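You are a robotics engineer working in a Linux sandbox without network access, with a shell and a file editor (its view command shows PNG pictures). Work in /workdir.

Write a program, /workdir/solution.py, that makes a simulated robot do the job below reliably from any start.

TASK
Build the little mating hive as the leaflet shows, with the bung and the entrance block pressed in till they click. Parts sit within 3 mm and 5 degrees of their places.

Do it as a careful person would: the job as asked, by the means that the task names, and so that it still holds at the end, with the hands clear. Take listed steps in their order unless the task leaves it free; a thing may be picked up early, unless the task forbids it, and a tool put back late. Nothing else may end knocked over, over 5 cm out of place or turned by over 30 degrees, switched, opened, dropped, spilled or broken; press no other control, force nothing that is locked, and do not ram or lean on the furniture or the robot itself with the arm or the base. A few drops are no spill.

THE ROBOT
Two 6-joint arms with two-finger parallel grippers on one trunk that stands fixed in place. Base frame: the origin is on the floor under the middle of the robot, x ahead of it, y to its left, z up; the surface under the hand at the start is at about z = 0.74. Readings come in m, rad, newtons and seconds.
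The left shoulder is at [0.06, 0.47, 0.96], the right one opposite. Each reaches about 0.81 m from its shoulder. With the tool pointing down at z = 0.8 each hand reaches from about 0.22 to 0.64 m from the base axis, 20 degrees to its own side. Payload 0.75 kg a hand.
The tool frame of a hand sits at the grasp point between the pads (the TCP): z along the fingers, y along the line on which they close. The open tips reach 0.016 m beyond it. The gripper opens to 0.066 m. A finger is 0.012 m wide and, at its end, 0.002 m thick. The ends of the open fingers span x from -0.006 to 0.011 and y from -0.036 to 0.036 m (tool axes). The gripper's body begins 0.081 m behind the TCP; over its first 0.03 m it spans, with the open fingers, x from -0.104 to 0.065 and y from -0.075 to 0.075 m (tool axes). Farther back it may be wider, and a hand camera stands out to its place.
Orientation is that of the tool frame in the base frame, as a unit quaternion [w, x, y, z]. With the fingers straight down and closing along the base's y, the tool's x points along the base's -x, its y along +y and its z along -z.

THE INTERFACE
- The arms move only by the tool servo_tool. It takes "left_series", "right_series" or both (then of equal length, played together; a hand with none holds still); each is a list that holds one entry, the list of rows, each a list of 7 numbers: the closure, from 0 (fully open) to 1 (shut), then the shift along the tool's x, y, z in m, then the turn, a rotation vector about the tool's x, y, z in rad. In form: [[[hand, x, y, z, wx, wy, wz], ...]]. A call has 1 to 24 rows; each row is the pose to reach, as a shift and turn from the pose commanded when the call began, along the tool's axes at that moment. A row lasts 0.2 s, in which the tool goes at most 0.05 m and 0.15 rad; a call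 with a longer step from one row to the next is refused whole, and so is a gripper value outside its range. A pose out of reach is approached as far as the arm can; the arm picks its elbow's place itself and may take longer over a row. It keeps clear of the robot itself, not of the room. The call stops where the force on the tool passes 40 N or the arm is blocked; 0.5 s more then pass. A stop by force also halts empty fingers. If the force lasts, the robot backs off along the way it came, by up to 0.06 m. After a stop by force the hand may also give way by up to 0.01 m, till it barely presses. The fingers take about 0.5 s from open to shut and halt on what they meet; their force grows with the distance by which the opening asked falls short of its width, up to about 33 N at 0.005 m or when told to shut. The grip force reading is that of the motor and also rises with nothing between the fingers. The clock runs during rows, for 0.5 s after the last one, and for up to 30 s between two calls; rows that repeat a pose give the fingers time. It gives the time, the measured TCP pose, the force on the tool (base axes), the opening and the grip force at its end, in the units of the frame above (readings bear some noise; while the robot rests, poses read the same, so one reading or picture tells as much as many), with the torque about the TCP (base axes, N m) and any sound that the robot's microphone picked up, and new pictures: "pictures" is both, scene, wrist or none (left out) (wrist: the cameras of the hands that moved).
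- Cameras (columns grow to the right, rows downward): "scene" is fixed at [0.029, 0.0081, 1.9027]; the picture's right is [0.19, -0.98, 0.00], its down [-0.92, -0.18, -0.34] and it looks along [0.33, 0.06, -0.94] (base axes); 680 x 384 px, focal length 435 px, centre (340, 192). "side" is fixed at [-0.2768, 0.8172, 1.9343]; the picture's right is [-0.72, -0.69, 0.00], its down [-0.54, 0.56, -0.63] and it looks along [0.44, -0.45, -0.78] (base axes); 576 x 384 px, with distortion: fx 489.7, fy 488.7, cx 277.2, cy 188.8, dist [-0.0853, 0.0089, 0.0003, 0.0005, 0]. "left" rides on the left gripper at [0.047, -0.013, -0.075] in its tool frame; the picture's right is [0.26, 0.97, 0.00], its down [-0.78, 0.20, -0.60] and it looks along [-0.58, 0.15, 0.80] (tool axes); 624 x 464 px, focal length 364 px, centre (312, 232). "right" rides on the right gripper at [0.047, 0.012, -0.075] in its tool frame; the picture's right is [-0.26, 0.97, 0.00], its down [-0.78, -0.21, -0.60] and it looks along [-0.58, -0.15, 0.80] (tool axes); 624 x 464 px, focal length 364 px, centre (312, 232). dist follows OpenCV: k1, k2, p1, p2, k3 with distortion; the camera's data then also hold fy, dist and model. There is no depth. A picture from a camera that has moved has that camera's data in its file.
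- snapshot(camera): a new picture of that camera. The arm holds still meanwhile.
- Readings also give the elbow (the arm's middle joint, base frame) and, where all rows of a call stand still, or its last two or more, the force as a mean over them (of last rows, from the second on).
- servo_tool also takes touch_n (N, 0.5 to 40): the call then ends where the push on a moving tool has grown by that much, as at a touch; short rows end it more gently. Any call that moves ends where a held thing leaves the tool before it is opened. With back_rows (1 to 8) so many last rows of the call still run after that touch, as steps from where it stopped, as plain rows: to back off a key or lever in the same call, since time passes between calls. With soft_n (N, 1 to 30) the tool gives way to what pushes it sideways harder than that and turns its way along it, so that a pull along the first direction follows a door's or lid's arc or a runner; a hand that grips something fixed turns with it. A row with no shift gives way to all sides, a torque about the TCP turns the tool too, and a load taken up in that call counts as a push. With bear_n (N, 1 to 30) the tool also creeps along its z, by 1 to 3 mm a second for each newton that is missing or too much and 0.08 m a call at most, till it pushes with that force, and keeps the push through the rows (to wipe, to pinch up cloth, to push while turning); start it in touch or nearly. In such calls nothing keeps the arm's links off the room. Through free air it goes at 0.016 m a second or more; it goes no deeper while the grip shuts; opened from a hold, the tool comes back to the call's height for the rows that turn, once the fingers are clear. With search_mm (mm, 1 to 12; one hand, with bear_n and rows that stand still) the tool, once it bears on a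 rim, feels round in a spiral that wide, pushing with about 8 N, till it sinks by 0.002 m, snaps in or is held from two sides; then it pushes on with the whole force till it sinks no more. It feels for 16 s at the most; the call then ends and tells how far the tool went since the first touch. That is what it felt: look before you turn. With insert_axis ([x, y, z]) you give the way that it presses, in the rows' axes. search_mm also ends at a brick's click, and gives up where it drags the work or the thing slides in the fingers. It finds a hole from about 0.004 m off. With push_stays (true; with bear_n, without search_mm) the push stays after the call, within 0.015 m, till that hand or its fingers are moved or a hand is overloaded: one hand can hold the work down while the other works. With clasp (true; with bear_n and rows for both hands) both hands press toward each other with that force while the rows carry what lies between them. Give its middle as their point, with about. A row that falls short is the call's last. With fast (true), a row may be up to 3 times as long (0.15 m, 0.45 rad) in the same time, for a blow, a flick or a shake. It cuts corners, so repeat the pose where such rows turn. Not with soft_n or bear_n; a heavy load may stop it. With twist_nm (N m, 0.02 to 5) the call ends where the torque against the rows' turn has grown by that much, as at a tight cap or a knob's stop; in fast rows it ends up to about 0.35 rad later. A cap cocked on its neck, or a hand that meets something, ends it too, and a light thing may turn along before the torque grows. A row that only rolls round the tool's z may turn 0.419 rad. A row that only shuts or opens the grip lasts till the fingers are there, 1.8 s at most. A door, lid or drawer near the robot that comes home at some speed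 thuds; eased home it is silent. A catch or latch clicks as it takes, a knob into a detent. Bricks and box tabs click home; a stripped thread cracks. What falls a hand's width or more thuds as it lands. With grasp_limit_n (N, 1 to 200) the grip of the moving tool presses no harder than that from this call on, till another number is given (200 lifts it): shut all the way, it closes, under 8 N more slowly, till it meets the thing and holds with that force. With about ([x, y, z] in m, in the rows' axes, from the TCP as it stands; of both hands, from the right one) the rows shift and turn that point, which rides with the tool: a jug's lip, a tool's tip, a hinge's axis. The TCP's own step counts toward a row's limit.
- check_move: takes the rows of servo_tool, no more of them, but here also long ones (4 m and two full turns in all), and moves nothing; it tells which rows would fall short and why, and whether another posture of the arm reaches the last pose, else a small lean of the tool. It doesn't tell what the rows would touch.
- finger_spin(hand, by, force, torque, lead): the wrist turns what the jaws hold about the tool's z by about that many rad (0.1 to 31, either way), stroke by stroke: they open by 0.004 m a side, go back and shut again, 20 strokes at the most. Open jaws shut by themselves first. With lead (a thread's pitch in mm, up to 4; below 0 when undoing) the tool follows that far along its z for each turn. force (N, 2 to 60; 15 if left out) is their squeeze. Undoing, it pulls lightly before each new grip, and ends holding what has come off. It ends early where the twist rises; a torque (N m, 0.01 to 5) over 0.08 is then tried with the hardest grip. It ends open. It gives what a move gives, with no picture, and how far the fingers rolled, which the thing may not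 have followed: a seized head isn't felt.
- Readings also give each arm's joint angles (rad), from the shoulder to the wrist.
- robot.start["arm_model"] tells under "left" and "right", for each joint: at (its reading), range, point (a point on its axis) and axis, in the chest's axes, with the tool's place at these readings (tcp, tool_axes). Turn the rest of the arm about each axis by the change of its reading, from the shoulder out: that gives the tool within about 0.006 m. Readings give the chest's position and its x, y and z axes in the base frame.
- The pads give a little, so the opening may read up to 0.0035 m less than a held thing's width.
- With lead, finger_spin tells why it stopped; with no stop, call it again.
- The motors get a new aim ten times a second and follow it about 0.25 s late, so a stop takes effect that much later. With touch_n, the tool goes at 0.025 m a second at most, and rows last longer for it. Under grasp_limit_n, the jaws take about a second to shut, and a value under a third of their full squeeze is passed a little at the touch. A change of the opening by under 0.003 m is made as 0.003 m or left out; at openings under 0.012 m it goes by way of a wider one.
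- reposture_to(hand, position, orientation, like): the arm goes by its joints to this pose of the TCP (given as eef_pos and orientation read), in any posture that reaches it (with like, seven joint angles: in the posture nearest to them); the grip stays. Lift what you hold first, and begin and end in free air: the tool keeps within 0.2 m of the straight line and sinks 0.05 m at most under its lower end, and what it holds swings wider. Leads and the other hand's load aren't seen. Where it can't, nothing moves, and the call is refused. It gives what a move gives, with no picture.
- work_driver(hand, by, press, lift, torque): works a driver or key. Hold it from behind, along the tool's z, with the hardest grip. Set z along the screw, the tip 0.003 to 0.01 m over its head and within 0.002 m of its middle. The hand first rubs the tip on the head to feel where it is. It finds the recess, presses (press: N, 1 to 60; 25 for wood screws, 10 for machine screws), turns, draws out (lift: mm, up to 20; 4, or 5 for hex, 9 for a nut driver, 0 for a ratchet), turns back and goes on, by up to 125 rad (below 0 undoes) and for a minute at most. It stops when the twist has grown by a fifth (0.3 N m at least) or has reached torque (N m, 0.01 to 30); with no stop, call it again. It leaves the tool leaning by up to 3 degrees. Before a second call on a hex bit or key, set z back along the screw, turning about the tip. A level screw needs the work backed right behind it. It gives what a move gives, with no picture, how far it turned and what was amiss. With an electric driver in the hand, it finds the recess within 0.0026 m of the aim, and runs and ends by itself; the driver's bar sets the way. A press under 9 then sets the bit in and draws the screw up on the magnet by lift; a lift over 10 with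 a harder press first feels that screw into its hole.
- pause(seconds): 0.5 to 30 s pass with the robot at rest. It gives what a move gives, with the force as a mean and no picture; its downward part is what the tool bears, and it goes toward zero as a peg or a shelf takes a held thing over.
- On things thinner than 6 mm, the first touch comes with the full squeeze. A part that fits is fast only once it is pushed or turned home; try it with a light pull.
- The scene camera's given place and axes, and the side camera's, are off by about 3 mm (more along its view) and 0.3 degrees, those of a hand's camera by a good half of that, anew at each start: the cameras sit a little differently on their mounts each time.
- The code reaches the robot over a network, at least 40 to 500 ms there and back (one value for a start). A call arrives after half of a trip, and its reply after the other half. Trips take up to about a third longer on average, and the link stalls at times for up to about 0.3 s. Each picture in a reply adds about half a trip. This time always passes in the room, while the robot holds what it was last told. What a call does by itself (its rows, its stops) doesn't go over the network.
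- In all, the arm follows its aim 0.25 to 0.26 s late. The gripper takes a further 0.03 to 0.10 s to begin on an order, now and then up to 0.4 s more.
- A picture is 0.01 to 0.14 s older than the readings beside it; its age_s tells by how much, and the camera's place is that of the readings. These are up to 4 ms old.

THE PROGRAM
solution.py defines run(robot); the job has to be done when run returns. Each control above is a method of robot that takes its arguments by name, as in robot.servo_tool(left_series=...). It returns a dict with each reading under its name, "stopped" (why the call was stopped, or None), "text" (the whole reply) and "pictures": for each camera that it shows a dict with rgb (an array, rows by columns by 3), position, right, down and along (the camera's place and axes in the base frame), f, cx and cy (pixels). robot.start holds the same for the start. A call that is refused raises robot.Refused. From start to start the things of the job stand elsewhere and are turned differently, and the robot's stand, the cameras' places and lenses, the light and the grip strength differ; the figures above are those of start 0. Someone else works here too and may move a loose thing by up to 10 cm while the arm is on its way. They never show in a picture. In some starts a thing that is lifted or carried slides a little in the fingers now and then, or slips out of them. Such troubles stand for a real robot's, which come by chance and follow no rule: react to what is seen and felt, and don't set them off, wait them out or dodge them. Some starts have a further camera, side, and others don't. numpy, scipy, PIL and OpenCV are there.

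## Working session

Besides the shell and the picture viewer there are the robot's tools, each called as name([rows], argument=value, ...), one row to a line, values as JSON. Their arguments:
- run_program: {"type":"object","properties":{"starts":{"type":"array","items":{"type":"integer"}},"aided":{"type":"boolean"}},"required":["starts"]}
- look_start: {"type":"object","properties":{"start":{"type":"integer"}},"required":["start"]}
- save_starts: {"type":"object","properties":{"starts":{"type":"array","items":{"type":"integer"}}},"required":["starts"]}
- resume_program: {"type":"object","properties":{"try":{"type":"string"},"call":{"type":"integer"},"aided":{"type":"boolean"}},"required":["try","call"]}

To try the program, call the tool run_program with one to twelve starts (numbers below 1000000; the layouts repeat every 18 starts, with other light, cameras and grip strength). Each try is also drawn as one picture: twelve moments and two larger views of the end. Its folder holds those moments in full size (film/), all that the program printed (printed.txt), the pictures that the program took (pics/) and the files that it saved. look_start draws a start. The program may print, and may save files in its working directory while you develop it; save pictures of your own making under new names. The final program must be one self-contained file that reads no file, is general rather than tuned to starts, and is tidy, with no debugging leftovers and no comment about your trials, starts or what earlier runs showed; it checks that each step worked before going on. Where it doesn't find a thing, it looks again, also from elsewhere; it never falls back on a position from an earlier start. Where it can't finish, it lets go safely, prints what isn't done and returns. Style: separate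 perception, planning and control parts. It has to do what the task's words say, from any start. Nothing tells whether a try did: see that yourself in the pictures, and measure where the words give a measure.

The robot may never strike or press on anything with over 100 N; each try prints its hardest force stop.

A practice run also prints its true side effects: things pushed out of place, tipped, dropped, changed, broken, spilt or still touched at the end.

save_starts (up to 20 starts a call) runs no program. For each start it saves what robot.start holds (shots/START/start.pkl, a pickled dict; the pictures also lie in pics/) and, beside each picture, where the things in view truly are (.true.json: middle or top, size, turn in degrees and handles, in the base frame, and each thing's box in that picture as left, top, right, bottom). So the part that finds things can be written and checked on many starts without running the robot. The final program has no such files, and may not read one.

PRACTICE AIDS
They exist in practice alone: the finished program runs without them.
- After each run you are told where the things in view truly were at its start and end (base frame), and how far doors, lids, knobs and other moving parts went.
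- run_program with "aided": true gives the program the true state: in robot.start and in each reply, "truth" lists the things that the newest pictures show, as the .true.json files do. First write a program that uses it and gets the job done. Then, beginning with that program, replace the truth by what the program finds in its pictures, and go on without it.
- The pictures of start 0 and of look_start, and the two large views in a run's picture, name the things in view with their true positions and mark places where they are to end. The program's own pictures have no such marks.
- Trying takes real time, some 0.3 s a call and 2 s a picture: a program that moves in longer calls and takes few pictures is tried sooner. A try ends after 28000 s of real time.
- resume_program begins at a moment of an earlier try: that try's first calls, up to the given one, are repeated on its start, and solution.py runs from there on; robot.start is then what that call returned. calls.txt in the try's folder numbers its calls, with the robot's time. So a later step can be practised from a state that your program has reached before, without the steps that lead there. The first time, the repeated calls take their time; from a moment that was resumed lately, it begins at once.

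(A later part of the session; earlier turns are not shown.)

```bash
cd /workdir && ls dev dev/src && cat dev/src/10_geometry.py dev/src/20_models.py
```

```text
dev:
an1.py
an2.py
an3.py
an4.py
build.sh
core.py
ex1.py
ex2.py
ex3.py
exlib.py
kin.py
pics.py
shapes.py
sol.py
src
top.py
truth.py
viz.py
zoom.py

dev/src:
10_geometry.py
20_models.py
30_perception.py
40_planning.py
50_control.py
"""Builds the little mating hive with two soft arms and their cameras.

The hive floor is drawn to a station near the left arm, which fits every part
in the leaflet's order. The right arm hands it what it cannot reach, watches
each fit from the side and backs the hive while the entrance block is pressed.

Parts of this file: geometry, models, perception, planning, control, the job.
Lengths are metres, except in the shape tables, which are millimetres.
"""
import heapq
import itertools

import cv2
import numpy as np
from scipy.spatial.transform import Rotation


# ============================================================ geometry

def pose(rotation=None, position=(0, 0, 0)):
    """A 4x4 pose, or a stack of them."""
    rotation = np.eye(3) if rotation is None else np.asarray(rotation)
    position = np.asarray(position, float)
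    out = np.zeros(np.broadcast_shapes(rotation.shape[:-2], position.shape[:-1]) + (4, 4))
    out[..., :3, :3], out[..., :3, 3], out[..., 3, 3] = rotation, position, 1
    return out


def turn(axis, angle):
    """The pose that turns about x, y or z (axis 0, 1 or 2)."""
    i, j = (axis + 1) % 3, (axis + 2) % 3
    out = np.zeros(np.shape(angle) + (4, 4))
    out[..., axis, axis] = out[..., 3, 3] = 1
    out[..., i, i] = out[..., j, j] = np.cos(angle)
    out[..., j, i] = np.sin(angle)
    out[..., i, j] = -np.sin(angle)
    return out


def shift(x=0.0, y=0.0, z=0.0):
    return pose(None, np.stack(np.broadcast_arrays(x, y, z), -1))


def mm(x=0.0, y=0.0, z=0.0):
    return shift(x / 1000, y / 1000, z / 1000)


def inverse(T):
    back = np.swapaxes(T[..., :3, :3], -1, -2)
    return pose(back, -(back @ T[..., :3, 3:])[..., 0])


def apply(T, points):
    return np.asarray(points) @ np.swapaxes(T[..., :3, :3], -1, -2) + T[..., None, :3, 3]


def from_vector(v):
    """The pose given by a shift and a rotation vector."""
    return pose(Rotation.from_rotvec(v[3:]).as_matrix(), v[:3])


def to_vector(T):
    return np.r_[T[:3, 3], Rotation.from_matrix(T[:3, :3]).as_rotvec()]


def difference(goal, now):
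    """The shift and rotation vector, in base axes, from one pose to another."""
    return to_vector(pose(goal[:3, :3] @ now[:3, :3].T, goal[:3, 3] - now[:3, 3]))


def blend(start, end, share):
    step = difference(end, start) * share
    return pose(from_vector(step)[:3, :3] @ start[:3, :3], start[:3, 3] + step[:3])


def line(start, end, step=0.01):
    """Poses from start to end, the start left out."""
    way = difference(end, start)
    count = int(max(np.linalg.norm(way[:3]), 0.15 * np.linalg.norm(way[3:])) / step) + 1
    return np.array([blend(start, end, (k + 1) / count) for k in range(count)])


def adjoint(T):
    """Carries a small motion given in the frame T into T's parent frame."""
    out = np.zeros((6, 6))
    out[:3, :3] = out[3:, 3:] = T[:3, :3]
    out[:3, 3:] = np.cross(T[:3, 3], T[:3, :3].T).T
    return out


def yaw_of(T):
    return np.arctan2(T[..., 1, 0], T[..., 0, 0])


def wrap(angle):
    return (angle + np.pi) % (2 * np.pi) - np.pi


def on_table(x, y, yaw):
    return shift(x, y, TABLE) @ turn(2, yaw)


# ============================================================ models

TABLE = 0.74
HANDS = ('left', 'right')
DOWN = np.diag([-1.0, 1.0, -1.0, 1.0])


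class Shape:
    """A part made of boxes and round pieces, with the edges a camera can see.

    boxes: (x0, x1, y0, y1, z0, z1, material); material None cuts away.
    rounds: (radius, z0, z1) about the z axis.  rings: (x, radius, z) edges.
    bulk: coarser boxes for collision tests, if the boxes are too many.
    """

    PIECE = 12

    def __init__(self, boxes=(), rounds=(), rings=(), bulk=None, upright_edges=True):
        spans = np.sort(np.array([b[:6] for b in boxes], float).reshape(-1, 3, 2))
        edges = self._box_edges(spans, [b[6] for b in boxes]) if boxes else []
        edges = [e for e in edges if upright_edges or e[0, 2] == e[1, 2]]
        pieces, owners = [], []
        for number, (a, b) in enumerate(edges):
            cuts = np.linspace(a, b, int(np.ceil(np.linalg.norm(b - a) / self.PIECE)) + 1)
            pieces += zip(cuts[:-1], cuts[1:])
            owners += [number] * (len(cuts) - 1)
        for number, (x, radius, z) in enumerate(rings):
            for k, a in enumerate(np.arange(16) * np.pi / 8):
                middle = np.array([x + radius * np.cos(a), radius * np.sin(a), z])
                half = np.array([-np.sin(a), np.cos(a), 0]) * radius * 0.15
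                pieces.append((middle - half, middle + half))
                owners.append(len(edges) + 4 * number + k // 4)
        self.pieces, self.owners = np.array(pieces) / 1000, np.array(owners)
        self.solids = spans[[b[6] is not None for b in boxes]] / 1000
        self.rounds = np.array(rounds, float).reshape(-1, 3) / 1000
        self.bulk = self.solids if bulk is None else np.sort(np.reshape(bulk, (-1, 3, 2))) / 1000
        self.bounds = np.stack([self.bulk[..., 0].min(0), self.bulk[..., 1].max(0)], -1)
        self.skin = skin(self.bulk)

    @staticmethod
    def _box_edges(spans, materials):
        """Edges of the union of the boxes, and seams between materials."""
        grid = [np.unique(spans[:, a]) for a in range(3)]
        names = [None] + sorted({m for m in materials if m})
        cells = np.zeros([len(g) + 1 for g in grid], int)
        for span, material in zip(spans, materials):
            where = tuple(slice(*(np.searchsorted(grid[a], span[a]) + 1)) for a in range(3))
            cells[where] = names.index(material)
        edges = []
        for axis in range(3):
            u, v = [k for k in range(3) if k != axis]
            c = cells.transpose(u, v, axis)
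            a, b, d, e = c[:-1, :-1], c[1:, :-1], c[1:, 1:], c[:-1, 1:]
            flat = ((a == b) & (d == e)) | ((a == e) & (b == d))
            kind = (~flat & (a * b * d * e == 0)) * (1 + a + 8 * b + 64 * d + 512 * e)
            for i, j in zip(*np.nonzero(kind.any(2))):
                breaks = np.nonzero(np.diff(kind[i, j]))[0]
                for k0, k1 in zip(breaks[:-1], breaks[1:]):
                    if kind[i, j, k0 + 1]:
                        edge = np.zeros((2, 3))
                        edge[:, u], edge[:, v] = grid[u][i], grid[v][j]
                        edge[:, axis] = grid[axis][[k0, k1]]
                        edges.append(edge)
        return edges


def skin(boxes, step=0.024):
    """Points spread over the faces of some boxes."""
    points = []
    for box in boxes:
        axes = [np.linspace(low, high, int((high - low) / step) + 2) for low, high in box]
        grid = np.stack(np.meshgrid(*axes), -1).reshape(-1, 3)
        points.append(grid[((grid == box[:, 0]) | (grid == box[:, 1])).any(1)])
    return np.concatenate(points)


CORNERS = list(itertools.product((-1, 1), (-1, 1)))


def floor_shape():
    base = [(-125, 125, -78, 78, 0, 15, 'pine'), (-55, 55, -108, -78, 0, 14, 'yellow')]
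    post = [(99, 120.1, 51.7, 72.9), (94, 99, 64.9, 72.9), (112.1, 120.1, 46.8, 51.7),
            (94, 101.9, 46.8, 51.7), (94, 99, 51.7, 54.7)]
    posts = [(i * a, i * b, j * c, j * d, 15, 140, 'beech')
             for i, j in CORNERS for a, b, c, d in post]
    bulk = [b[:6] for b in base] + [(i * 94, i * 120, j * 47, j * 73, 15, 140) for i, j in CORNERS]
    return Shape(base + posts, bulk=bulk)


def long_wall_shape(inward, cuts=()):
    y0, y1 = inward * 4.5, inward * 12.5
    teeth = [(-92, -87), (-69.3, -53.9), (-36.3, -20.9), (-3.3, 12.3), (29.8, 40.2), (53.9, 59)]
    boxes = [(-98, 98, -4.5, 4.5, 0, 100, 'paint'), (-92, 59, y0, y1, 72, 84, 'beech')]
    boxes += [(a, b, y0, y1, 84, 89.7, 'beech') for a, b in teeth]
    return Shape(boxes + list(cuts), bulk=[boxes[0][:6], (-92, 59, y0, y1, 72, 90)])


def rack_shape():
    rails = [(-121, 121, y + s * 5.5, y + s * 14.7, 8, 22, 'grey')
             for y in (-56, 0, 56) for s in (-1, 1)]
    return Shape([(-122, 122, -74, 74, 0, 8, 'grey')] + rails, bulk=[(-122, 122, -74, 74, 0, 22)])


def holder_shape():
    rails = [(-118, 118, s * 47, s * 58, 85, 96, 'grey') for s in (-1, 1)]
    legs = [(i * 107, i * 118, j * 47, j * 58, 6, 85, 'grey') for i, j in CORNERS]
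    return Shape([(-118, 118, -58, 58, 0, 6, 'grey')] + rails + legs)


def frame_shape():
    top = (-8, 8, -54, 54, -14, 0, 'beech')
    bars = [(-8, 8, s * 37, s * 44, -90, -14, 'beech') for s in (-1, 1)]
    bars += [(-8, 8, -44, 44, -90, -83, 'beech'), (-1.5, 1.5, -37, 37, -83, -14, 'wax')]
    return Shape([top] + bars, bulk=[top[:6], (-8, 8, -44, 44, -90, -14)])


SHAPES = {
    'floor': floor_shape(),
    'rack': rack_shape(),
    'holder': holder_shape(),
    'back wall': long_wall_shape(-1),
    'front wall': long_wall_shape(1),
    'end wall': Shape([(-51, 51, -4.5, 4.5, 0, 100, 'white')]),
    'block': Shape([(-24, 24, -16, 0, 0, 16, 'red'), (-19.7, 19.7, 0, 9, 4, 12.2, 'pine')]),
    'feeder': Shape([(-20, 20, -44, 44, 0, 80, 'green'), (-17.7, 17.7, -41.7, 41.7, 30, 80, None),
                     (-17, 17, -3, 3, 30, 96, 'green')], upright_edges=False),
    'excluder': Shape([(-6, 6, -54, 54, -14, 0, 'white'), (-2, 2, -46, 46, -97, -14, 'steel')]),
    'frame': frame_shape(),
    'crown': Shape([(-111, 111, -45.5, 45.5, 0, 8, 'pine'), (-92.5, 92.5, -64, 64, 0, 8, 'pine'),
                    (-38.5, 38.5, -8.6, 8.6, 8, 22, 'beech')], rings=[(78, 12.4, 8)]),
    'bung': Shape(rounds=[(15.6, 7.6, 19.4), (13.6, 19.4, 21.4), (11.8, 0, 7.6)],
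                  rings=[(0, 13.8, 21.5), (0, 15.75, 19.5), (0, 15.75, 7.5)],
                  bulk=[(-14, 14, -14, 14, 0, 21.5)]),
    'roof': Shape([(-128.5, 128.5, -81.5, 81.5, 0, 28.7, 'red'),
                   (-109.5, 109.5, -9.4, 9.4, 28.7, 46, 'red')]),
}

# The leaflet's steps: name, shape, and place on the floor (x to the right, y to the back).
QUARTER = turn(2, np.pi / 2)
LEAFLET = [
    ('back wall', 'back wall', mm(0, 59.8, 15)),
    ('left wall', 'end wall', mm(-107, 0, 15) @ QUARTER),
    ('right wall', 'end wall', mm(107, 0, 15) @ QUARTER),
    ('front wall', 'front wall', mm(0, -59.8, 15)),
    ('block', 'block', mm(0, -64.3, 15)),
    ('feeder', 'feeder', mm(78.5, 0, 15)),
    ('excluder', 'excluder', mm(47, 0, 113)),
    ('frame 1', 'frame', mm(-78, 0, 113)),
    ('frame 2', 'frame', mm(-45, 0, 113)),
    ('frame 3', 'frame', mm(-12, 0, 113)),
    ('frame 4', 'frame', mm(21, 0, 113)),
    ('crown', 'crown', mm(0, 0, 115)),
    ('bung', 'bung', mm(78, 0, 115.5)),
    ('roof', 'roof', mm(0, 0, 120)),
]
PLACES = {name: place for name, _, place in LEAFLET}

# The slots of the two stands in which parts are delivered.
SLOTS = {
    'back wall': ('rack', mm(0, 56, 8)),
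    'front wall': ('rack', mm(0, 0, 8)),
    'left wall': ('rack', mm(-68, -56, 8)),
    'right wall': ('rack', mm(68, -56, 8)),
    'excluder': ('holder', mm(94, 0, 110)),
    'frame 1': ('holder', mm(47, 0, 110)),
    'frame 2': ('holder', mm(0, 0, 110)),
    'frame 3': ('holder', mm(-47, 0, 110)),
    'frame 4': ('holder', mm(-94, 0, 110)),
}

# The gripper in its tool frame: a finger is a stack of (z0, z1, x0, x1, thickness).
FULL_OPENING = 0.066
FINGER = np.array([(6, 16, -4, 9, 5), (-4, 6, -9, 12, 9), (-16, -4, -14, 16, 13),
                   (-30, -16, -21, 23, 19), (-52, -30, -30, 31, 25), (-76, -52, -23, 23, 25)]) / 1000
HAND_BOXES = np.array([(-26, 26, -76, 76, -102, -76), (44, 68, -26, 26, -90, -62),
                       (-108, -45, -30, 30, -138, -93), (-45, 45, -26, 26, -135, -84),
                       (-32, 32, -32, 32, -200, -135)]).reshape(-1, 3, 2) / 1000


def gripper_boxes(opening):
    fingers = [[(x0, x1), sorted((s * opening / 2, s * (opening / 2 + thickness))), (z0, z1)]
               for s in (-1, 1) for z0, z1, x0, x1, thickness in FINGER]
    return np.concatenate([fingers, HAND_BOXES])


class Kinematics:
    """Forward and inverse kinematics of one arm, for single poses or stacks."""

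    UPPER, FORE, HAND = (0.0596, 0.3), 0.3, 0.1997
    LOW = np.array([-2.9, -1.7, 0.3, -2.85, 0.05, -2.85])
    HIGH = np.array([2.9, 1.15, 2.95, 2.85, 2.1, 2.85])

    def __init__(self, hand):
        self.sign = -1 if hand == 'left' else 1
        self.shoulder = np.array([0.06, -0.47 * self.sign, 0.96])

    def frames(self, q):
        """The frames of the six joints and of the tool."""
        q = np.moveaxis(np.asarray(q, float), -1, 0)
        links = [turn(2, self.sign * q[0]), turn(1, q[1]),
                 shift(self.UPPER[0], 0, self.UPPER[1]) @ turn(1, q[2]), turn(2, self.sign * q[3]),
                 shift(z=self.FORE) @ turn(1, q[4]), turn(2, self.sign * q[5]), shift(z=self.HAND)]
        return list(itertools.accumulate(links, np.matmul, initial=shift(*self.shoulder)))[1:]

    def forward(self, q):
        return self.frames(q)[-1]

    def jacobian(self, q, at=None):
        """The motion of a point on the hand, the TCP if left out, for each joint."""
        frames = self.frames(q)
        at = frames[-1][:3, 3] if at is None else at
        axes = [f[:3, k] * (self.sign if k == 2 else 1) for f, k in zip(frames, (2, 1, 1, 2, 1, 2))]
        return np.array([np.r_[np.cross(a, at - f[:3, 3]), a] for a, f in zip(axes, frames)]).T

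    def inverse(self, T):
        """Joint angles for tool poses; NaN where the arm doesn't reach."""
        x, y, z = np.moveaxis(T[..., :3, 3] - self.HAND * T[..., :3, 2] - self.shoulder, -1, 0)
        upper, bend = np.hypot(*self.UPPER), np.arctan2(*self.UPPER)
        cosine = (x * x + y * y + z * z - upper ** 2 - self.FORE ** 2) / (2 * upper * self.FORE)
        elbow = np.arccos(np.clip(cosine, -1, 1))
        lift = np.arctan2(np.hypot(x, y), z) - np.arctan2(self.FORE * np.sin(elbow),
                                                          upper + self.FORE * np.cos(elbow))
        waist = np.arctan2(y, x)
        M = np.swapaxes(turn(2, waist) @ turn(1, lift + elbow), -1, -2) @ T
        q = np.stack([self.sign * waist, lift - bend, elbow + bend,
                      self.sign * np.arctan2(M[..., 1, 2], M[..., 0, 2]),
                      np.arccos(np.clip(M[..., 2, 2], -1, 1)),
                      self.sign * np.arctan2(M[..., 2, 1], -M[..., 2, 0])], -1)
        return np.where(((q > self.LOW) & (q < self.HIGH)).all(-1, keepdims=True), q, np.nan)
```

```bash
cd /workdir && cat dev/src/30_perception.py
```

```text
# ============================================================ perception

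class Thing:
    """A part or stand. It rests on the table (parent None), on a thing, or in a hand."""

    def __init__(self, name, kind, states):
        self.name, self.kind, self.shape, self.states = name, kind, SHAPES[kind], states
        self.parent = self.local = None


class Hand:
    """An arm as the cameras know it.

    Its true joint angles are the readings plus a lasting offset and a part
    that drifts with the posture; its camera sits slightly off its mount.
    """

    def __init__(self, name, offset, drift, mount):
        self.name, self.kin = name, Kinematics(name)
        self.offset, self.drift, self.mount = offset, drift, mount
        self.q = self.q_seen = self.camera = None
        self.opening = FULL_OPENING


class Picture:
    def __init__(self, data, hand=None):
        self.hand, self.rgb, self.focal = hand, data['rgb'], data['f']
        axes = Rotation.from_matrix(np.array([data['right'], data['down'], data['along']]).T)
        self.given = pose(axes.as_matrix(), data['position'])
        self.centre = np.array([data['cx'], data['cy']]) - 0.5
        self.size = np.array(self.rgb.shape[1::-1])
        image = cv2.GaussianBlur(self.rgb.astype('f4'), (0, 0), 0.6)
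        self.image = 2 * image - image.mean(2, keepdims=True)

    def project(self, camera, points):
        seen = apply(inverse(camera), points)
        return seen[..., :2] / np.maximum(seen[..., 2:], 1e-3) * self.focal + self.centre, seen

    def edge_peaks(self, pixels, halves, reach, count):
        """The strongest edges across each piece of outline: normals, distances, strengths."""
        normals = halves[:, ::-1] * [-1, 1] / np.linalg.norm(halves, axis=1)[:, None]
        steps = np.arange(-reach - 1.5, reach + 1.6, 0.5)
        grid = (pixels[:, None, None] + np.linspace(-1, 1, 5)[:, None, None] * halves[:, None, None]
                + steps[:, None] * normals[:, None, None]).reshape(-1, len(steps), 2).astype('f4')
        strips = cv2.remap(self.image, grid, None, cv2.INTER_CUBIC, borderMode=cv2.BORDER_REPLICATE)
        strips = strips.reshape(len(pixels), 5, len(steps), 3)
        slopes = strips[:, :, 2:] - strips[:, :, :-2]
        slope = np.linalg.norm(slopes.mean(1), axis=2)
        level = slope / (np.linalg.norm(slopes, axis=3).mean(1) + 1e-3)
        before, here, after = slope[:, :-2], slope[:, 1:-1], slope[:, 2:]
        strength = (here > before) * (here >= after) * here ** 2 / (here ** 2 + 25) * level[:, 1:-1] ** 4
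        where = steps[2:-2] + 0.25 * (before - after) / np.minimum(before - 2 * here + after, -1e-6)
        best = np.argsort(-strength * (1 - 0.5 * np.abs(steps[2:-2]) / reach), axis=1)[:, :count]
        return normals, np.take_along_axis(where, best, 1), np.take_along_axis(strength, best, 1)


def crosses_boxes(eye, rays, boxes):
    """For each ray from the eye: does it pass through one of the boxes before its end?"""
    t = (boxes - eye[:, None])[None] / np.where(np.abs(rays) < 1e-9, 1e-9, rays)[:, None, :, None]
    enter = np.minimum(t[..., 0], t[..., 1]).max(2)
    leave = np.maximum(t[..., 0], t[..., 1]).min(2)
    return ((enter < leave) & (enter < 1) & (leave > 0)).any(1)


def crosses_rounds(eye, rays, rounds):
    hit = np.zeros(len(rays), bool)
    a, b = (rays[:, :2] ** 2).sum(1), rays[:, :2] @ eye[:2]
    for radius, *heights in rounds:
        root = np.sqrt(np.maximum(b * b - a * (eye[:2] @ eye[:2] - radius ** 2), 0))
        t = np.sort((heights - eye[2]) / (rays[:, 2:] + 1e-9))
        enter = np.maximum((-b - root) / a, t[:, 0])
        hit |= (enter < np.minimum((root - b) / a, t[:, 1])) & (enter < 1)
    return hit


class World:
    """One Kalman filter over the poses of all things and the errors of both arms."""

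    OFFSET = np.array([0.02, 0.015, 0.02, 0.035, 0.025, 0.04])
    DRIFT = np.array([0.002, 0.003, 0.004, 0.004, 0.005, 0.004])
    MOUNT = np.array([0.0015, 0.0015, 0.002, 0.003, 0.003, 0.003])
    LYING = np.array([0.004, 0.004, 0.0002, 0.001, 0.001, 0.04])

    def __init__(self):
        blocks = (slice(k, k + 6) for k in itertools.count(0, 6))
        kinds = [(k, k) for k in ('floor', 'rack', 'holder')] + [step[:2] for step in LEAFLET]
        self.things = {name: Thing(name, kind, next(blocks)) for name, kind in kinds}
        self.hands = {name: Hand(name, *itertools.islice(blocks, 3)) for name in HANDS}
        self.x = np.zeros(next(blocks).start)
        self.P = np.zeros((len(self.x), len(self.x)))
        self.random = np.random.default_rng(0)
        self.keep_out = []
        for hand in self.hands.values():
            for states, spread in ((hand.offset, self.OFFSET), (hand.drift, self.DRIFT),
                                   (hand.mount, self.MOUNT)):
                self.P[states, states] = np.diag(spread ** 2)

    def __getitem__(self, name):
        return self.things[name]

    def other(self, hand):
        return self.hands[HANDS[1 - HANDS.index(hand.name)]]

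    def known(self):
        return [thing for thing in self.things.values() if thing.local is not None]

    def riders(self, body):
        """Everything that rests on a thing or is held in a hand."""
        near = [thing for thing in self.known() if thing.parent is body]
        return near + [rider for thing in near for rider in self.riders(thing)]

    def correction(self, hand, x=None):
        x = self.x if x is None else x
        return x[hand.offset] + x[hand.drift]

    def joints(self, hand, x=None):
        return hand.q + self.correction(hand, x)

    def pose(self, body, x=None):
        x = self.x if x is None else x
        if body is None:
            return np.eye(4)
        if isinstance(body, Hand):
            return body.kin.forward(self.joints(body, x))
        return self.pose(body.parent, x) @ body.local @ from_vector(x[body.states])

    def relative(self, body, frame):
        return inverse(self.pose(frame)) @ self.pose(body)

    def camera(self, picture, x=None):
        x, hand = self.x if x is None else x, picture.hand
        if hand is None:
            return picture.given
        return self.pose(hand, x) @ hand.camera @ from_vector(x[hand.mount])

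    def put(self, thing, parent, local, spread, about=np.eye(4)):
        """Starts afresh on a thing's pose; the spread is meant in its frame `about`."""
        thing.parent, thing.local = parent, local
        self.x[thing.states] = self.P[thing.states] = self.P[:, thing.states] = 0
        self.doubt(thing, spread, about)

    def doubt(self, thing, spread, about=np.eye(4)):
        root = adjoint(about) * spread
        self.P[thing.states, thing.states] += root @ root.T

    def age(self, hand):
        """Lets the drifting part of an arm's error change with the way it has gone."""
        if hand.q_seen is not None:
            keep = np.exp(-np.linalg.norm(hand.q - hand.q_seen) / 2)
            self.x[hand.drift] *= keep
            self.P[hand.drift] *= keep
            self.P[:, hand.drift] *= keep
            self.P[hand.drift, hand.drift] += np.diag((1 - keep ** 2) * self.DRIFT ** 2 + 0.0004 ** 2)
        hand.q_seen = hand.q

    def _motion(self, body, x):
        """How each state moves a body: a 6 x N matrix of small motions in the base frame."""
        if isinstance(body, Thing):
            motion = self._motion(body.parent, x)
            motion[:, body.states] = adjoint(self.pose(body, x))
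            return motion
        motion = np.zeros((6, len(x)))
        if body is not None:
            jacobian = body.kin.jacobian(self.joints(body, x), np.zeros(3))
            motion[:, body.offset] = motion[:, body.drift] = jacobian
        return motion

    def hidden(self, eye, points, x):
        hidden = np.zeros(len(points), bool)
        for body in self.known() + list(self.hands.values()):
            back = inverse(self.pose(body, x))
            start = apply(back, [eye])[0]
            rays = apply(back, points) - start
            if isinstance(body, Hand):
                boxes = gripper_boxes(body.opening) + np.array([0.002, 0.0005, 0.002])[:, None] * [-1, 1]
                boxes = boxes[((start < boxes[..., 0]) | (start > boxes[..., 1])).any(1)]
                hidden |= crosses_boxes(start, rays, boxes)
                continue
            near = ~hidden & crosses_boxes(start, rays, body.shape.bounds[None] + [-0.002, 0.002])
            if near.any():
                hidden[near] = (crosses_boxes(start, rays[near], body.shape.solids + [8e-5, -8e-5])
                                | crosses_rounds(start, rays[near], body.shape.rounds))
        return hidden

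    def outline(self, thing, picture, x):
        """The visible pieces of a thing's edges: middles, half lengths, and their edges' numbers."""
        camera = self.camera(picture, x)
        ends = apply(self.pose(thing, x), thing.shape.pieces)
        pixels, seen = picture.project(camera, ends)
        length = np.linalg.norm(pixels[:, 1] - pixels[:, 0], axis=1) * (seen[..., 2].min(1) > 0.02)
        counts = np.clip(np.round(length / 14), length > 2.5, 6).astype(int)
        piece = np.repeat(np.arange(len(ends)), counts)
        share = (np.arange(len(piece)) - (np.cumsum(counts) - counts)[piece] + 0.5) / counts[piece]
        along = ends[piece, 1] - ends[piece, 0]
        middles, halves = ends[piece, 0] + along * share[:, None], along * 0.35 / counts[piece, None]
        pixels = picture.project(camera, middles)[0]
        keep = ((pixels > 4) & (pixels < picture.size - 5)).all(1)
        if keep.any():
            tips = np.concatenate([(middles + halves)[keep], (middles - halves)[keep]])
            keep[keep] = ~self.hidden(camera[:3, 3], tips, x).reshape(2, -1).any(0)
        return middles[keep], halves[keep], thing.shape.owners[piece[keep]]

    def _measure(self, things, pictures, x, reach, count):
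        """Edges found near the outlines at the state x, and how the states move the outlines."""
        rows = []
        for picture in pictures:
            camera = self.camera(picture, x)
            own = self._motion(picture.hand, x)
            if picture.hand:
                own[:, picture.hand.mount] = adjoint(camera)
            for number, thing in enumerate(things):
                middles, halves, owners = self.outline(thing, picture, x)
                if not len(middles):
                    continue
                pixels, seen = picture.project(camera, middles)
                tangents = picture.project(camera, middles + halves)[0] - pixels
                normals, where, strength = picture.edge_peaks(pixels, tangents, reach, count)
                pull = np.c_[normals, -(normals * seen[:, :2]).sum(1) / seen[:, 2]]
                pull = pull * picture.focal / seen[:, 2:] @ camera[:3, :3].T
                slopes = np.c_[pull, np.cross(middles, pull)] @ (self._motion(thing, x) - own)
                weight = 1 / (1 + np.bincount(owners)[owners] / 6)
                rows.append((slopes, where, strength, weight, np.full(len(middles), number)))
        return [np.concatenate(column) for column in zip(*rows)]

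    def fit(self, things, pictures, accept=0.5):
        """Fits the things' edges to the pictures and returns the share of them that match.

        Many guesses drawn from the filter's doubt are improved side by side;
        the filter takes up the best one if its match is at least `accept`.
        """
        values, vectors = np.linalg.eigh(self.P)
        root = vectors[:, values > 1e-13] * np.sqrt(values[values > 1e-13])
        z = np.zeros(root.shape[1])
        reach = 4
        for stage in range(5):
            data = self._measure(things, pictures, self.x + root @ z, reach, 2 + reach // 4)
            if not data or len(data[0]) < 10:
                return 0.0
            slopes, where, strength, weight, _ = data
            slopes = slopes @ root
            if stage == 0:
                doubt = np.percentile(np.linalg.norm(slopes, axis=1), 75)
                reach = int(np.clip(2.5 * doubt + 4, 4, 45))
                if reach > 6:
                    continue
            gains, basis = np.linalg.eigh(slopes.T @ (slopes * weight[:, None]))
            basis = basis[:, gains > 0.02][:, -24:]
            guesses = (z @ basis)[None]
            if stage < 2 and reach > 4:
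                drawn = self.random.normal(size=(4 * reach, basis.shape[1]))
                guesses = np.r_[guesses, drawn]
            best, information, match = settle(slopes @ basis, where + (slopes @ z)[:, None], strength,
                                              weight, guesses, min(reach / 4, 4))
            moved = np.percentile(np.abs(slopes @ (basis @ best - z)), 90)
            z, reach = basis @ best, 8 if moved > 4 else 4
            if moved < 0.5:
                break
        if match >= accept and best @ best < 25 + 3 * len(best):
            spread = root @ basis
            self.x = self.x + root @ z
            self.P = self.P - spread @ (np.eye(len(best)) - np.linalg.inv(information)) @ spread.T
            return match
        return min(match, accept - 0.01)


def settle(slopes, where, strength, weight, guesses, blur, noise=0.35):
    """Draws each guess toward the edges near it, ever more narrowly, and keeps the best.

    The guesses are in units of their prior spread. Returns the best one, its
    information matrix, and the share of the outline that it lays on edges.
    """
    unit = np.eye(slopes.shape[1])
    outer = (slopes[:, :, None] * slopes[:, None]).reshape(len(slopes), -1)
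    for width in np.r_[np.geomspace(max(blur, 1), 0.5, 7), 0.5, 0.5]:
        near = strength * np.exp(-0.5 * ((where - (guesses @ slopes.T)[..., None]) / width) ** 2)
        total = near.sum(2)
        share = weight / (total + 0.15) / max(noise, 0.7 * width) ** 2
        score = np.log1p(total / 0.15) @ weight - 0.5 * (guesses ** 2).sum(1)
        information = ((total * share) @ outer).reshape(-1, *unit.shape) + unit
        pull = ((near * where).sum(2) * share) @ slopes
        order = np.argsort(-score)[:max(1, int(0.7 * len(score)))]
        guesses = np.linalg.solve(information[order], pull[order, :, None])[..., 0]
    best = order[0]
    return guesses[0], information[best], np.minimum(2 * total[best], 1) @ weight / weight.sum()
```

```bash
cd /workdir && cat dev/src/40_planning.py dev/src/50_control.py; cat dev/viz.py dev/build.sh dev/ex3.py
```

```text
# ============================================================ planning

class Trouble(Exception):
    """A step didn't go as planned; it may be tried again."""


PARKED = np.array([-0.9, -0.6, 2.2, 0.0, 1.5, 0.0])
ROBOT_BOXES = np.array([[(-0.5, 0.2), (-0.7, 0.7), (0.0, 0.835)],
                        [(-0.2, 0.07), (-0.07, 0.07), (0.0, 2.0)]])


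def box_distance(points, boxes):
    """The distance from each point to the nearest box, below zero inside one."""
    beyond = np.abs(points[..., None, :] - boxes.mean(2)) - np.diff(boxes)[..., 0] / 2
    outside = np.sqrt((np.maximum(beyond, 0) ** 2).sum(-1))
    return (outside + np.minimum(beyond.max(-1), 0)).min(-1)


class Room:
    """What one arm has to keep clear of."""

    FAR = 0.05

    def __init__(self, world, hand, skip=(), opening=None, held=None, other_arm=True):
        self.kin = hand.kin
        riders = world.riders(hand)
        if held is None:
            held = [(thing, world.relative(thing, hand)) for thing in riders]
        self.points = np.concatenate([skin(gripper_boxes(hand.opening if opening is None else opening))]
                                     + [apply(at, thing.shape.skin) for thing, at in held])
        self.obstacles = [(np.eye(4), ROBOT_BOXES)] + [(np.eye(4), box[None]) for box in world.keep_out]
        for thing in world.known():
            if thing not in riders and thing not in skip:
                self.add(thing, world.pose(thing))
        if other_arm:
            other = world.other(hand)
            self.add_arm(other, world.joints(other), other.opening)

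    def add(self, thing, at):
        self.obstacles.append((inverse(at), thing.shape.bulk))

    def add_arm(self, hand, q, opening):
        frames = hand.kin.frames(q)
        link = np.array([[(-0.045, 0.045), (-0.05, 0.05), (-0.03, 0.33)]])
        self.obstacles += [(inverse(frames[1]), link + [[(0, 0.05), (0, 0), (0, 0)]]),
                           (inverse(frames[3]), link), (inverse(frames[6]), gripper_boxes(opening))]

    def clearance(self, q):
        """The gap to the nearest obstacle for each posture, FAR at the most."""
        frames = self.kin.frames(np.atleast_2d(q))
        forearm = apply(frames[3], [(0, 0, z) for z in np.linspace(0, 0.3, 7)])
        points = np.concatenate([apply(frames[6], self.points), forearm], 1)
        girth = np.r_[np.zeros(len(self.points)), np.full(7, 0.05)]
        gaps = np.minimum(points[..., 2] - TABLE - girth, self.FAR)
        for back, boxes in self.obstacles:
            local = apply(back, points)
            low, high = boxes[..., 0].min(0), boxes[..., 1].max(0)
            reach = (self.FAR + girth)[:, None]
            i, j = np.nonzero(((local > low - reach) & (local < high + reach)).all(-1))
            gaps[i, j] = np.minimum(gaps[i, j], box_distance(local[i, j], boxes) - girth[j])
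        return gaps.min(1)

    def route(self, start, goal, random):
        """A clear way between two postures, as a list of postures."""
        ends = self.clearance([start, goal])
        raised = [np.clip(q + np.array([0, -1, 0.4, 0, 0.6, 0]) * back, self.kin.LOW, self.kin.HIGH)
                  for q in (start, goal) for back in (0.2, 0.45, 0.8)]
        lifted = [self.kin.inverse(shift(z=z) @ self.kin.forward(q))
                  for q in (start, goal) for z in (0.04, 0.1)]
        nodes = [start, goal] + raised + [q for q in lifted if not np.isnan(q[0])]
        for margin in (0.03, 0.02, 0.012):
            way = self._search(np.array(nodes), ends, margin)
            if way:
                return way
            share = random.uniform(-0.1, 1.1, (12, 6))
            nodes += list(np.clip(raised[1] + share * (raised[4] - raised[1]) + random.normal(0, 0.25, (12, 6)),
                                  self.kin.LOW + 0.2, self.kin.HIGH - 0.05))
        raise Trouble('no clear way for the arm')

    def _search(self, nodes, ends, margin):
        """A* over straight joint moves. Close to its ends a way may be as tight as they are."""
        nodes = nodes[np.r_[True, True, self.clearance(nodes[2:]) > min(margin, ends.min())]]
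        lengths = np.linalg.norm((nodes[:, None] - nodes) * JOINT_REACH, axis=2) + 0.03
        queue, done = [(0.0, 0.0, [0])], set()
        while queue:
            _, cost, way = heapq.heappop(queue)
            last = way[-1]
            if last in done:
                continue
            if len(way) > 1:
                q = np.linspace(nodes[way[-2]], nodes[last], int(lengths[way[-2], last] / 0.02) + 3)
                away = np.linalg.norm((q[:, None] - nodes[:2]) * JOINT_REACH, axis=2)
                needed = np.minimum(margin, (ends - 0.003 + 0.15 * away).min(1))
                if any((self.clearance(q[k::3]) < needed[k::3]).any() for k in range(3)):
                    continue
            if last == 1:
                return list(nodes[way[1:]])
            done.add(last)
            for k in set(range(len(nodes))) - done:
                total = cost + lengths[last, k]
                heapq.heappush(queue, (total + lengths[k, 1], total, way + [k]))
        return None


JOINT_REACH = np.array([0.5, 0.5, 0.4, 0.25, 0.25, 0.12])


def strain(q):
    """How awkward a posture is: a stretched elbow, a straight wrist, a joint near its end."""
    cost = (6 * np.maximum(1.25 - q[..., 2], 0) ** 2 + 40 * np.maximum(0.8 - q[..., 2], 0) ** 2
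            + 30 * np.maximum(0.45 - q[..., 4], 0) ** 2 + 30 * np.maximum(q[..., 4] - 1.9, 0) ** 2
            + 30 * np.maximum(q[..., 2] - 2.7, 0) ** 2 + 30 * np.maximum(np.abs(q[..., 5]) - 2.6, 0) ** 2
            + np.maximum(np.abs(q[..., 3]) - 1.3, 0) ** 2)
    return np.where(np.isnan(cost), np.inf, cost)


# ============================================================ control

class Stopped(Trouble):
    """The robot ended a move early."""


class Arm:
    """Drives one arm along joint paths and makes up for the play in its joints.

    A joint comes to rest short of its aim by `bias + play * direction`; both
    are learnt from the readings after each free move.
    """

    PLAY = np.array([0.002, 0.02, 0.009, 0.004, 0.004, 0.004])

    def __init__(self, rig, hand):
        self.rig, self.world, self.hand, self.kin = rig, rig.world, hand, hand.kin
        self.closure = 0.0
        self.aim = self.kin.inverse(pose(DOWN[:3, :3], self.kin.forward(hand.q)[:3, 3]))
        if not np.abs(self.aim - hand.q).max() < 0.1:
            self.aim = hand.q.copy()
        self.side = np.zeros(6)
        self.lag = np.c_[np.zeros(6), self.PLAY]
        self.lag_doubt = np.array([np.diag([0.008, 0.25 * play]) ** 2 for play in self.PLAY])

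    @property
    def q(self):
        return self.world.joints(self.hand)

    @property
    def pose(self):
        return self.world.pose(self.hand)

    def solve(self, poses):
        q = self.kin.inverse(poses)
        if np.isnan(q).any():
            raise Trouble(f'out of the {self.hand.name} arm\'s reach')
        return q

    def aims(self, postures, step):
        """The joint aims, one for each row, that take the arm through true postures."""
        corners = np.vstack([self.q, postures])
        tools = self.kin.forward(corners)
        moves = [difference(b, a) for a, b in zip(tools[:-1], tools[1:])]
        rows = np.maximum([max(np.linalg.norm(m[:3]) / step, np.linalg.norm(m[3:]) / 0.12) for m in moves],
                          np.abs(np.diff(corners, axis=0) * [0.5, 0.5, 0.4, 0.4, 0.25, 0.2]).max(1) / step)
        marks = np.r_[0, np.cumsum(rows)]
        times = np.linspace(0, marks[-1], int(marks[-1]) + 2)
        path = np.stack([np.interp(times, marks, joint) for joint in corners.T], 1)
        aims, turned = [], path[0]
        for q in path[1:]:
            moving = np.abs(q - turned) > 0.0006
            self.side = np.where(moving, np.sign(q - turned), self.side)
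            turned = np.where(moving, q, turned)
            aims.append(q - self.world.correction(self.hand) + self.lag[:, 0] + self.lag[:, 1] * self.side)
        return aims

    def learn(self, before):
        """Updates bias and play from where the joints have come to rest."""
        moved = self.hand.q - before
        for j, (lag, doubt) in enumerate(zip(self.lag, self.lag_doubt)):
            doubt[0, 0] += 0.0008 ** 2 + 0.006 ** 2 * min(np.abs(moved).max(), 1)
            sense = np.array([1, self.side[j]])
            gain = doubt @ sense / (sense @ doubt @ sense + 0.0015 ** 2)
            lag += gain * (self.aim[j] - self.hand.q[j] - sense @ lag)
            doubt -= np.outer(gain, sense @ doubt)
            lag[1] = np.clip(lag[1], 0.3 * self.PLAY[j], 1.8 * self.PLAY[j])

    def follow(self, postures, step=0.03, free=True, rest=0):
        before = self.hand.q
        aims = self.aims(postures, step)
        self.rig.play({self: aims + aims[-1:] * rest})
        if free:
            self.learn(before)

    def straight(self, goal, step=0.015, free=True):
        self.follow(self.solve(line(self.pose, goal)), step, free)

    def travel(self, goal):
        """Goes to a posture by a clear way."""
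        self.follow(Room(self.world, self.hand).route(self.q, goal, self.world.random), rest=2)

    def error(self, goal, point=np.eye(4)):
        """How far a frame that rides with the tool is from where the tool's goal puts it."""
        return difference(goal @ point, self.pose @ point)

    def settle(self, goal, within=0.001, point=np.eye(4), tries=5):
        """Corrects the pose till the readings agree with the goal."""
        for _ in range(tries):
            error = self.error(goal, point)
            if max(np.linalg.norm(error * [1, 1, 0.5, 0, 0, 0]), 0.08 * np.linalg.norm(error[3:])) < within:
                return
            self.follow(self.solve(goal[None]), 0.01)

    def set_opening(self, opening):
        self.closure = float(np.clip(1 - opening / FULL_OPENING, 0, 1))
        self.rig.play({self: [self.aim] * 2})


class Rig:
    """The robot: sends rows, keeps the world's readings up to date, takes pictures."""

    def __init__(self, robot, world):
        self.robot, self.world, self.heard = robot, world, ''
        self.read(robot.start)
        self.arms = {name: Arm(self, hand) for name, hand in world.hands.items()}
        for name in HANDS:
            self.picture(name, robot.start['pictures'].get(name))

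    def read(self, reply):
        """Joint angles are read coarsely, so the finer reading of the TCP refines them."""
        weights = np.repeat([1 / 0.0001, 1 / 0.0006], 3)
        for name, hand in self.world.hands.items():
            q = np.delete(reply[name + '_joint angles'], 2)
            axes = Rotation.from_quat(np.roll(reply[name + '_orientation'], -1)).as_matrix()
            gap = difference(pose(axes, reply[name + '_eef_pos']), hand.kin.forward(q))
            system = np.r_[hand.kin.jacobian(q) * weights[:, None], np.eye(6) / 0.0005]
            hand.q = q + np.linalg.lstsq(system, np.r_[gap * weights, np.zeros(6)], rcond=None)[0]
            hand.opening = reply[name + '_width']
        self.heard += reply['text'].lower()

    def play(self, aims, **options):
        """Sends joint aims for one or both arms as rows of tool poses."""
        length = max(map(len, aims.values()))
        joints = np.stack([[arm.aim] + rows + rows[-1:] * (length - len(rows)) for arm, rows in aims.items()], 1)
        path = []
        for a, b in zip(joints[:-1], joints[1:]):
            moves = np.array([difference(arm.kin.forward(v), arm.kin.forward(u)) for arm, u, v in zip(aims, a, b)])
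            parts = (np.linalg.norm(moves.reshape(-1, 2, 3), axis=2) / [0.045, 0.13]).max()
            path += list(np.linspace(a, b, int(parts) + 2)[1:])
        for rows in np.array_split(path, len(path) // 23 + 1):
            series = {}
            for k, arm in enumerate(aims):
                steps = inverse(arm.kin.forward(arm.aim)) @ arm.kin.forward(rows[:, k])
                series[arm.hand.name + '_series'] = [[[arm.closure] + to_vector(s).tolist() for s in steps]]
            reply = self.robot.servo_tool(**series, **options)
            self.read(reply)
            for k, arm in enumerate(aims):
                arm.aim = arm.hand.q.copy() if reply['stopped'] else rows[-1, k]
                arm.lag_doubt[:, 0, 0] += 0.01 ** 2 * bool(reply['stopped'])
            if reply['stopped']:
                raise Stopped(reply['stopped'])

    def picture(self, camera, data=None):
        if data is None:
            reply = self.robot.snapshot(camera=camera)
            data = reply['pictures'][camera]
            if 'left_eef_pos' in reply:
                self.read(reply)
        hand = self.world.hands.get(camera)
        picture = Picture(data, hand)
        if hand:
            if hand.camera is None:
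                hand.camera = inverse(hand.kin.forward(hand.q)) @ picture.given
            self.world.age(hand)
        return picture


from sol import *
from pics import load,run as rundir,mosaic
import glob,pickle,os
np.set_printoptions(suppress=True,linewidth=200,precision=1)
def draw(w,pic,things=None,scale=1,gain=1.3):
    im=np.clip(cv2.resize(pic.rgb,None,fx=scale,fy=scale,interpolation=cv2.INTER_CUBIC)*gain,0,255).astype('u1');C=w.camera(pic)
    for t in things or w.known():
        m,h,o=w.outline(t,pic,w.x)
        for a,b in zip(pic.project(C,m-h*.7)[0],pic.project(C,m+h*.7)[0]): cv2.line(im,tuple((((a+.5)*scale-.5)*16).astype(int)),tuple((((b+.5)*scale-.5)*16).astype(int)),(0,255,255),1,cv2.LINE_AA,4)
    return im
def readq(kin,o,h):
    q=np.array(o[h+'_joint angles'])[[0,1,3,4,5,6]];T=pose(Rotation.from_quat(o[h+'_orientation'],scalar_first=True).as_matrix(),o[h+'_eef_pos'])
    W=np.repeat([1/.0001,1/.0006],3);A=np.vstack([kin.jacobian(q)*W[:,None],np.eye(6)/.0005])
    return q+np.linalg.lstsq(A,np.r_[W*difference(T,kin.forward(q)),np.zeros(6)],rcond=None)[0]
#!/bin/bash
# usage: dev/build.sh [extra dev files...]  -> solution.py ; dev/sol.py is always the bare program
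cd /workdir; cat dev/src/*.py > dev/sol.py; cat dev/sol.py "$@" > solution.py
def run(robot):
    w=World();rig=Rig(robot,w)
    w.keep_out.append(np.array([(0.2,1),(-1,1),(0,0.9)]))
    for a in rig.arms.values():
        a.travel(PARKED);print(a.hand.name,((a.q-PARKED)*1e3).round(1))
    r=robot.snapshot(camera='scene');print(list(r))
```

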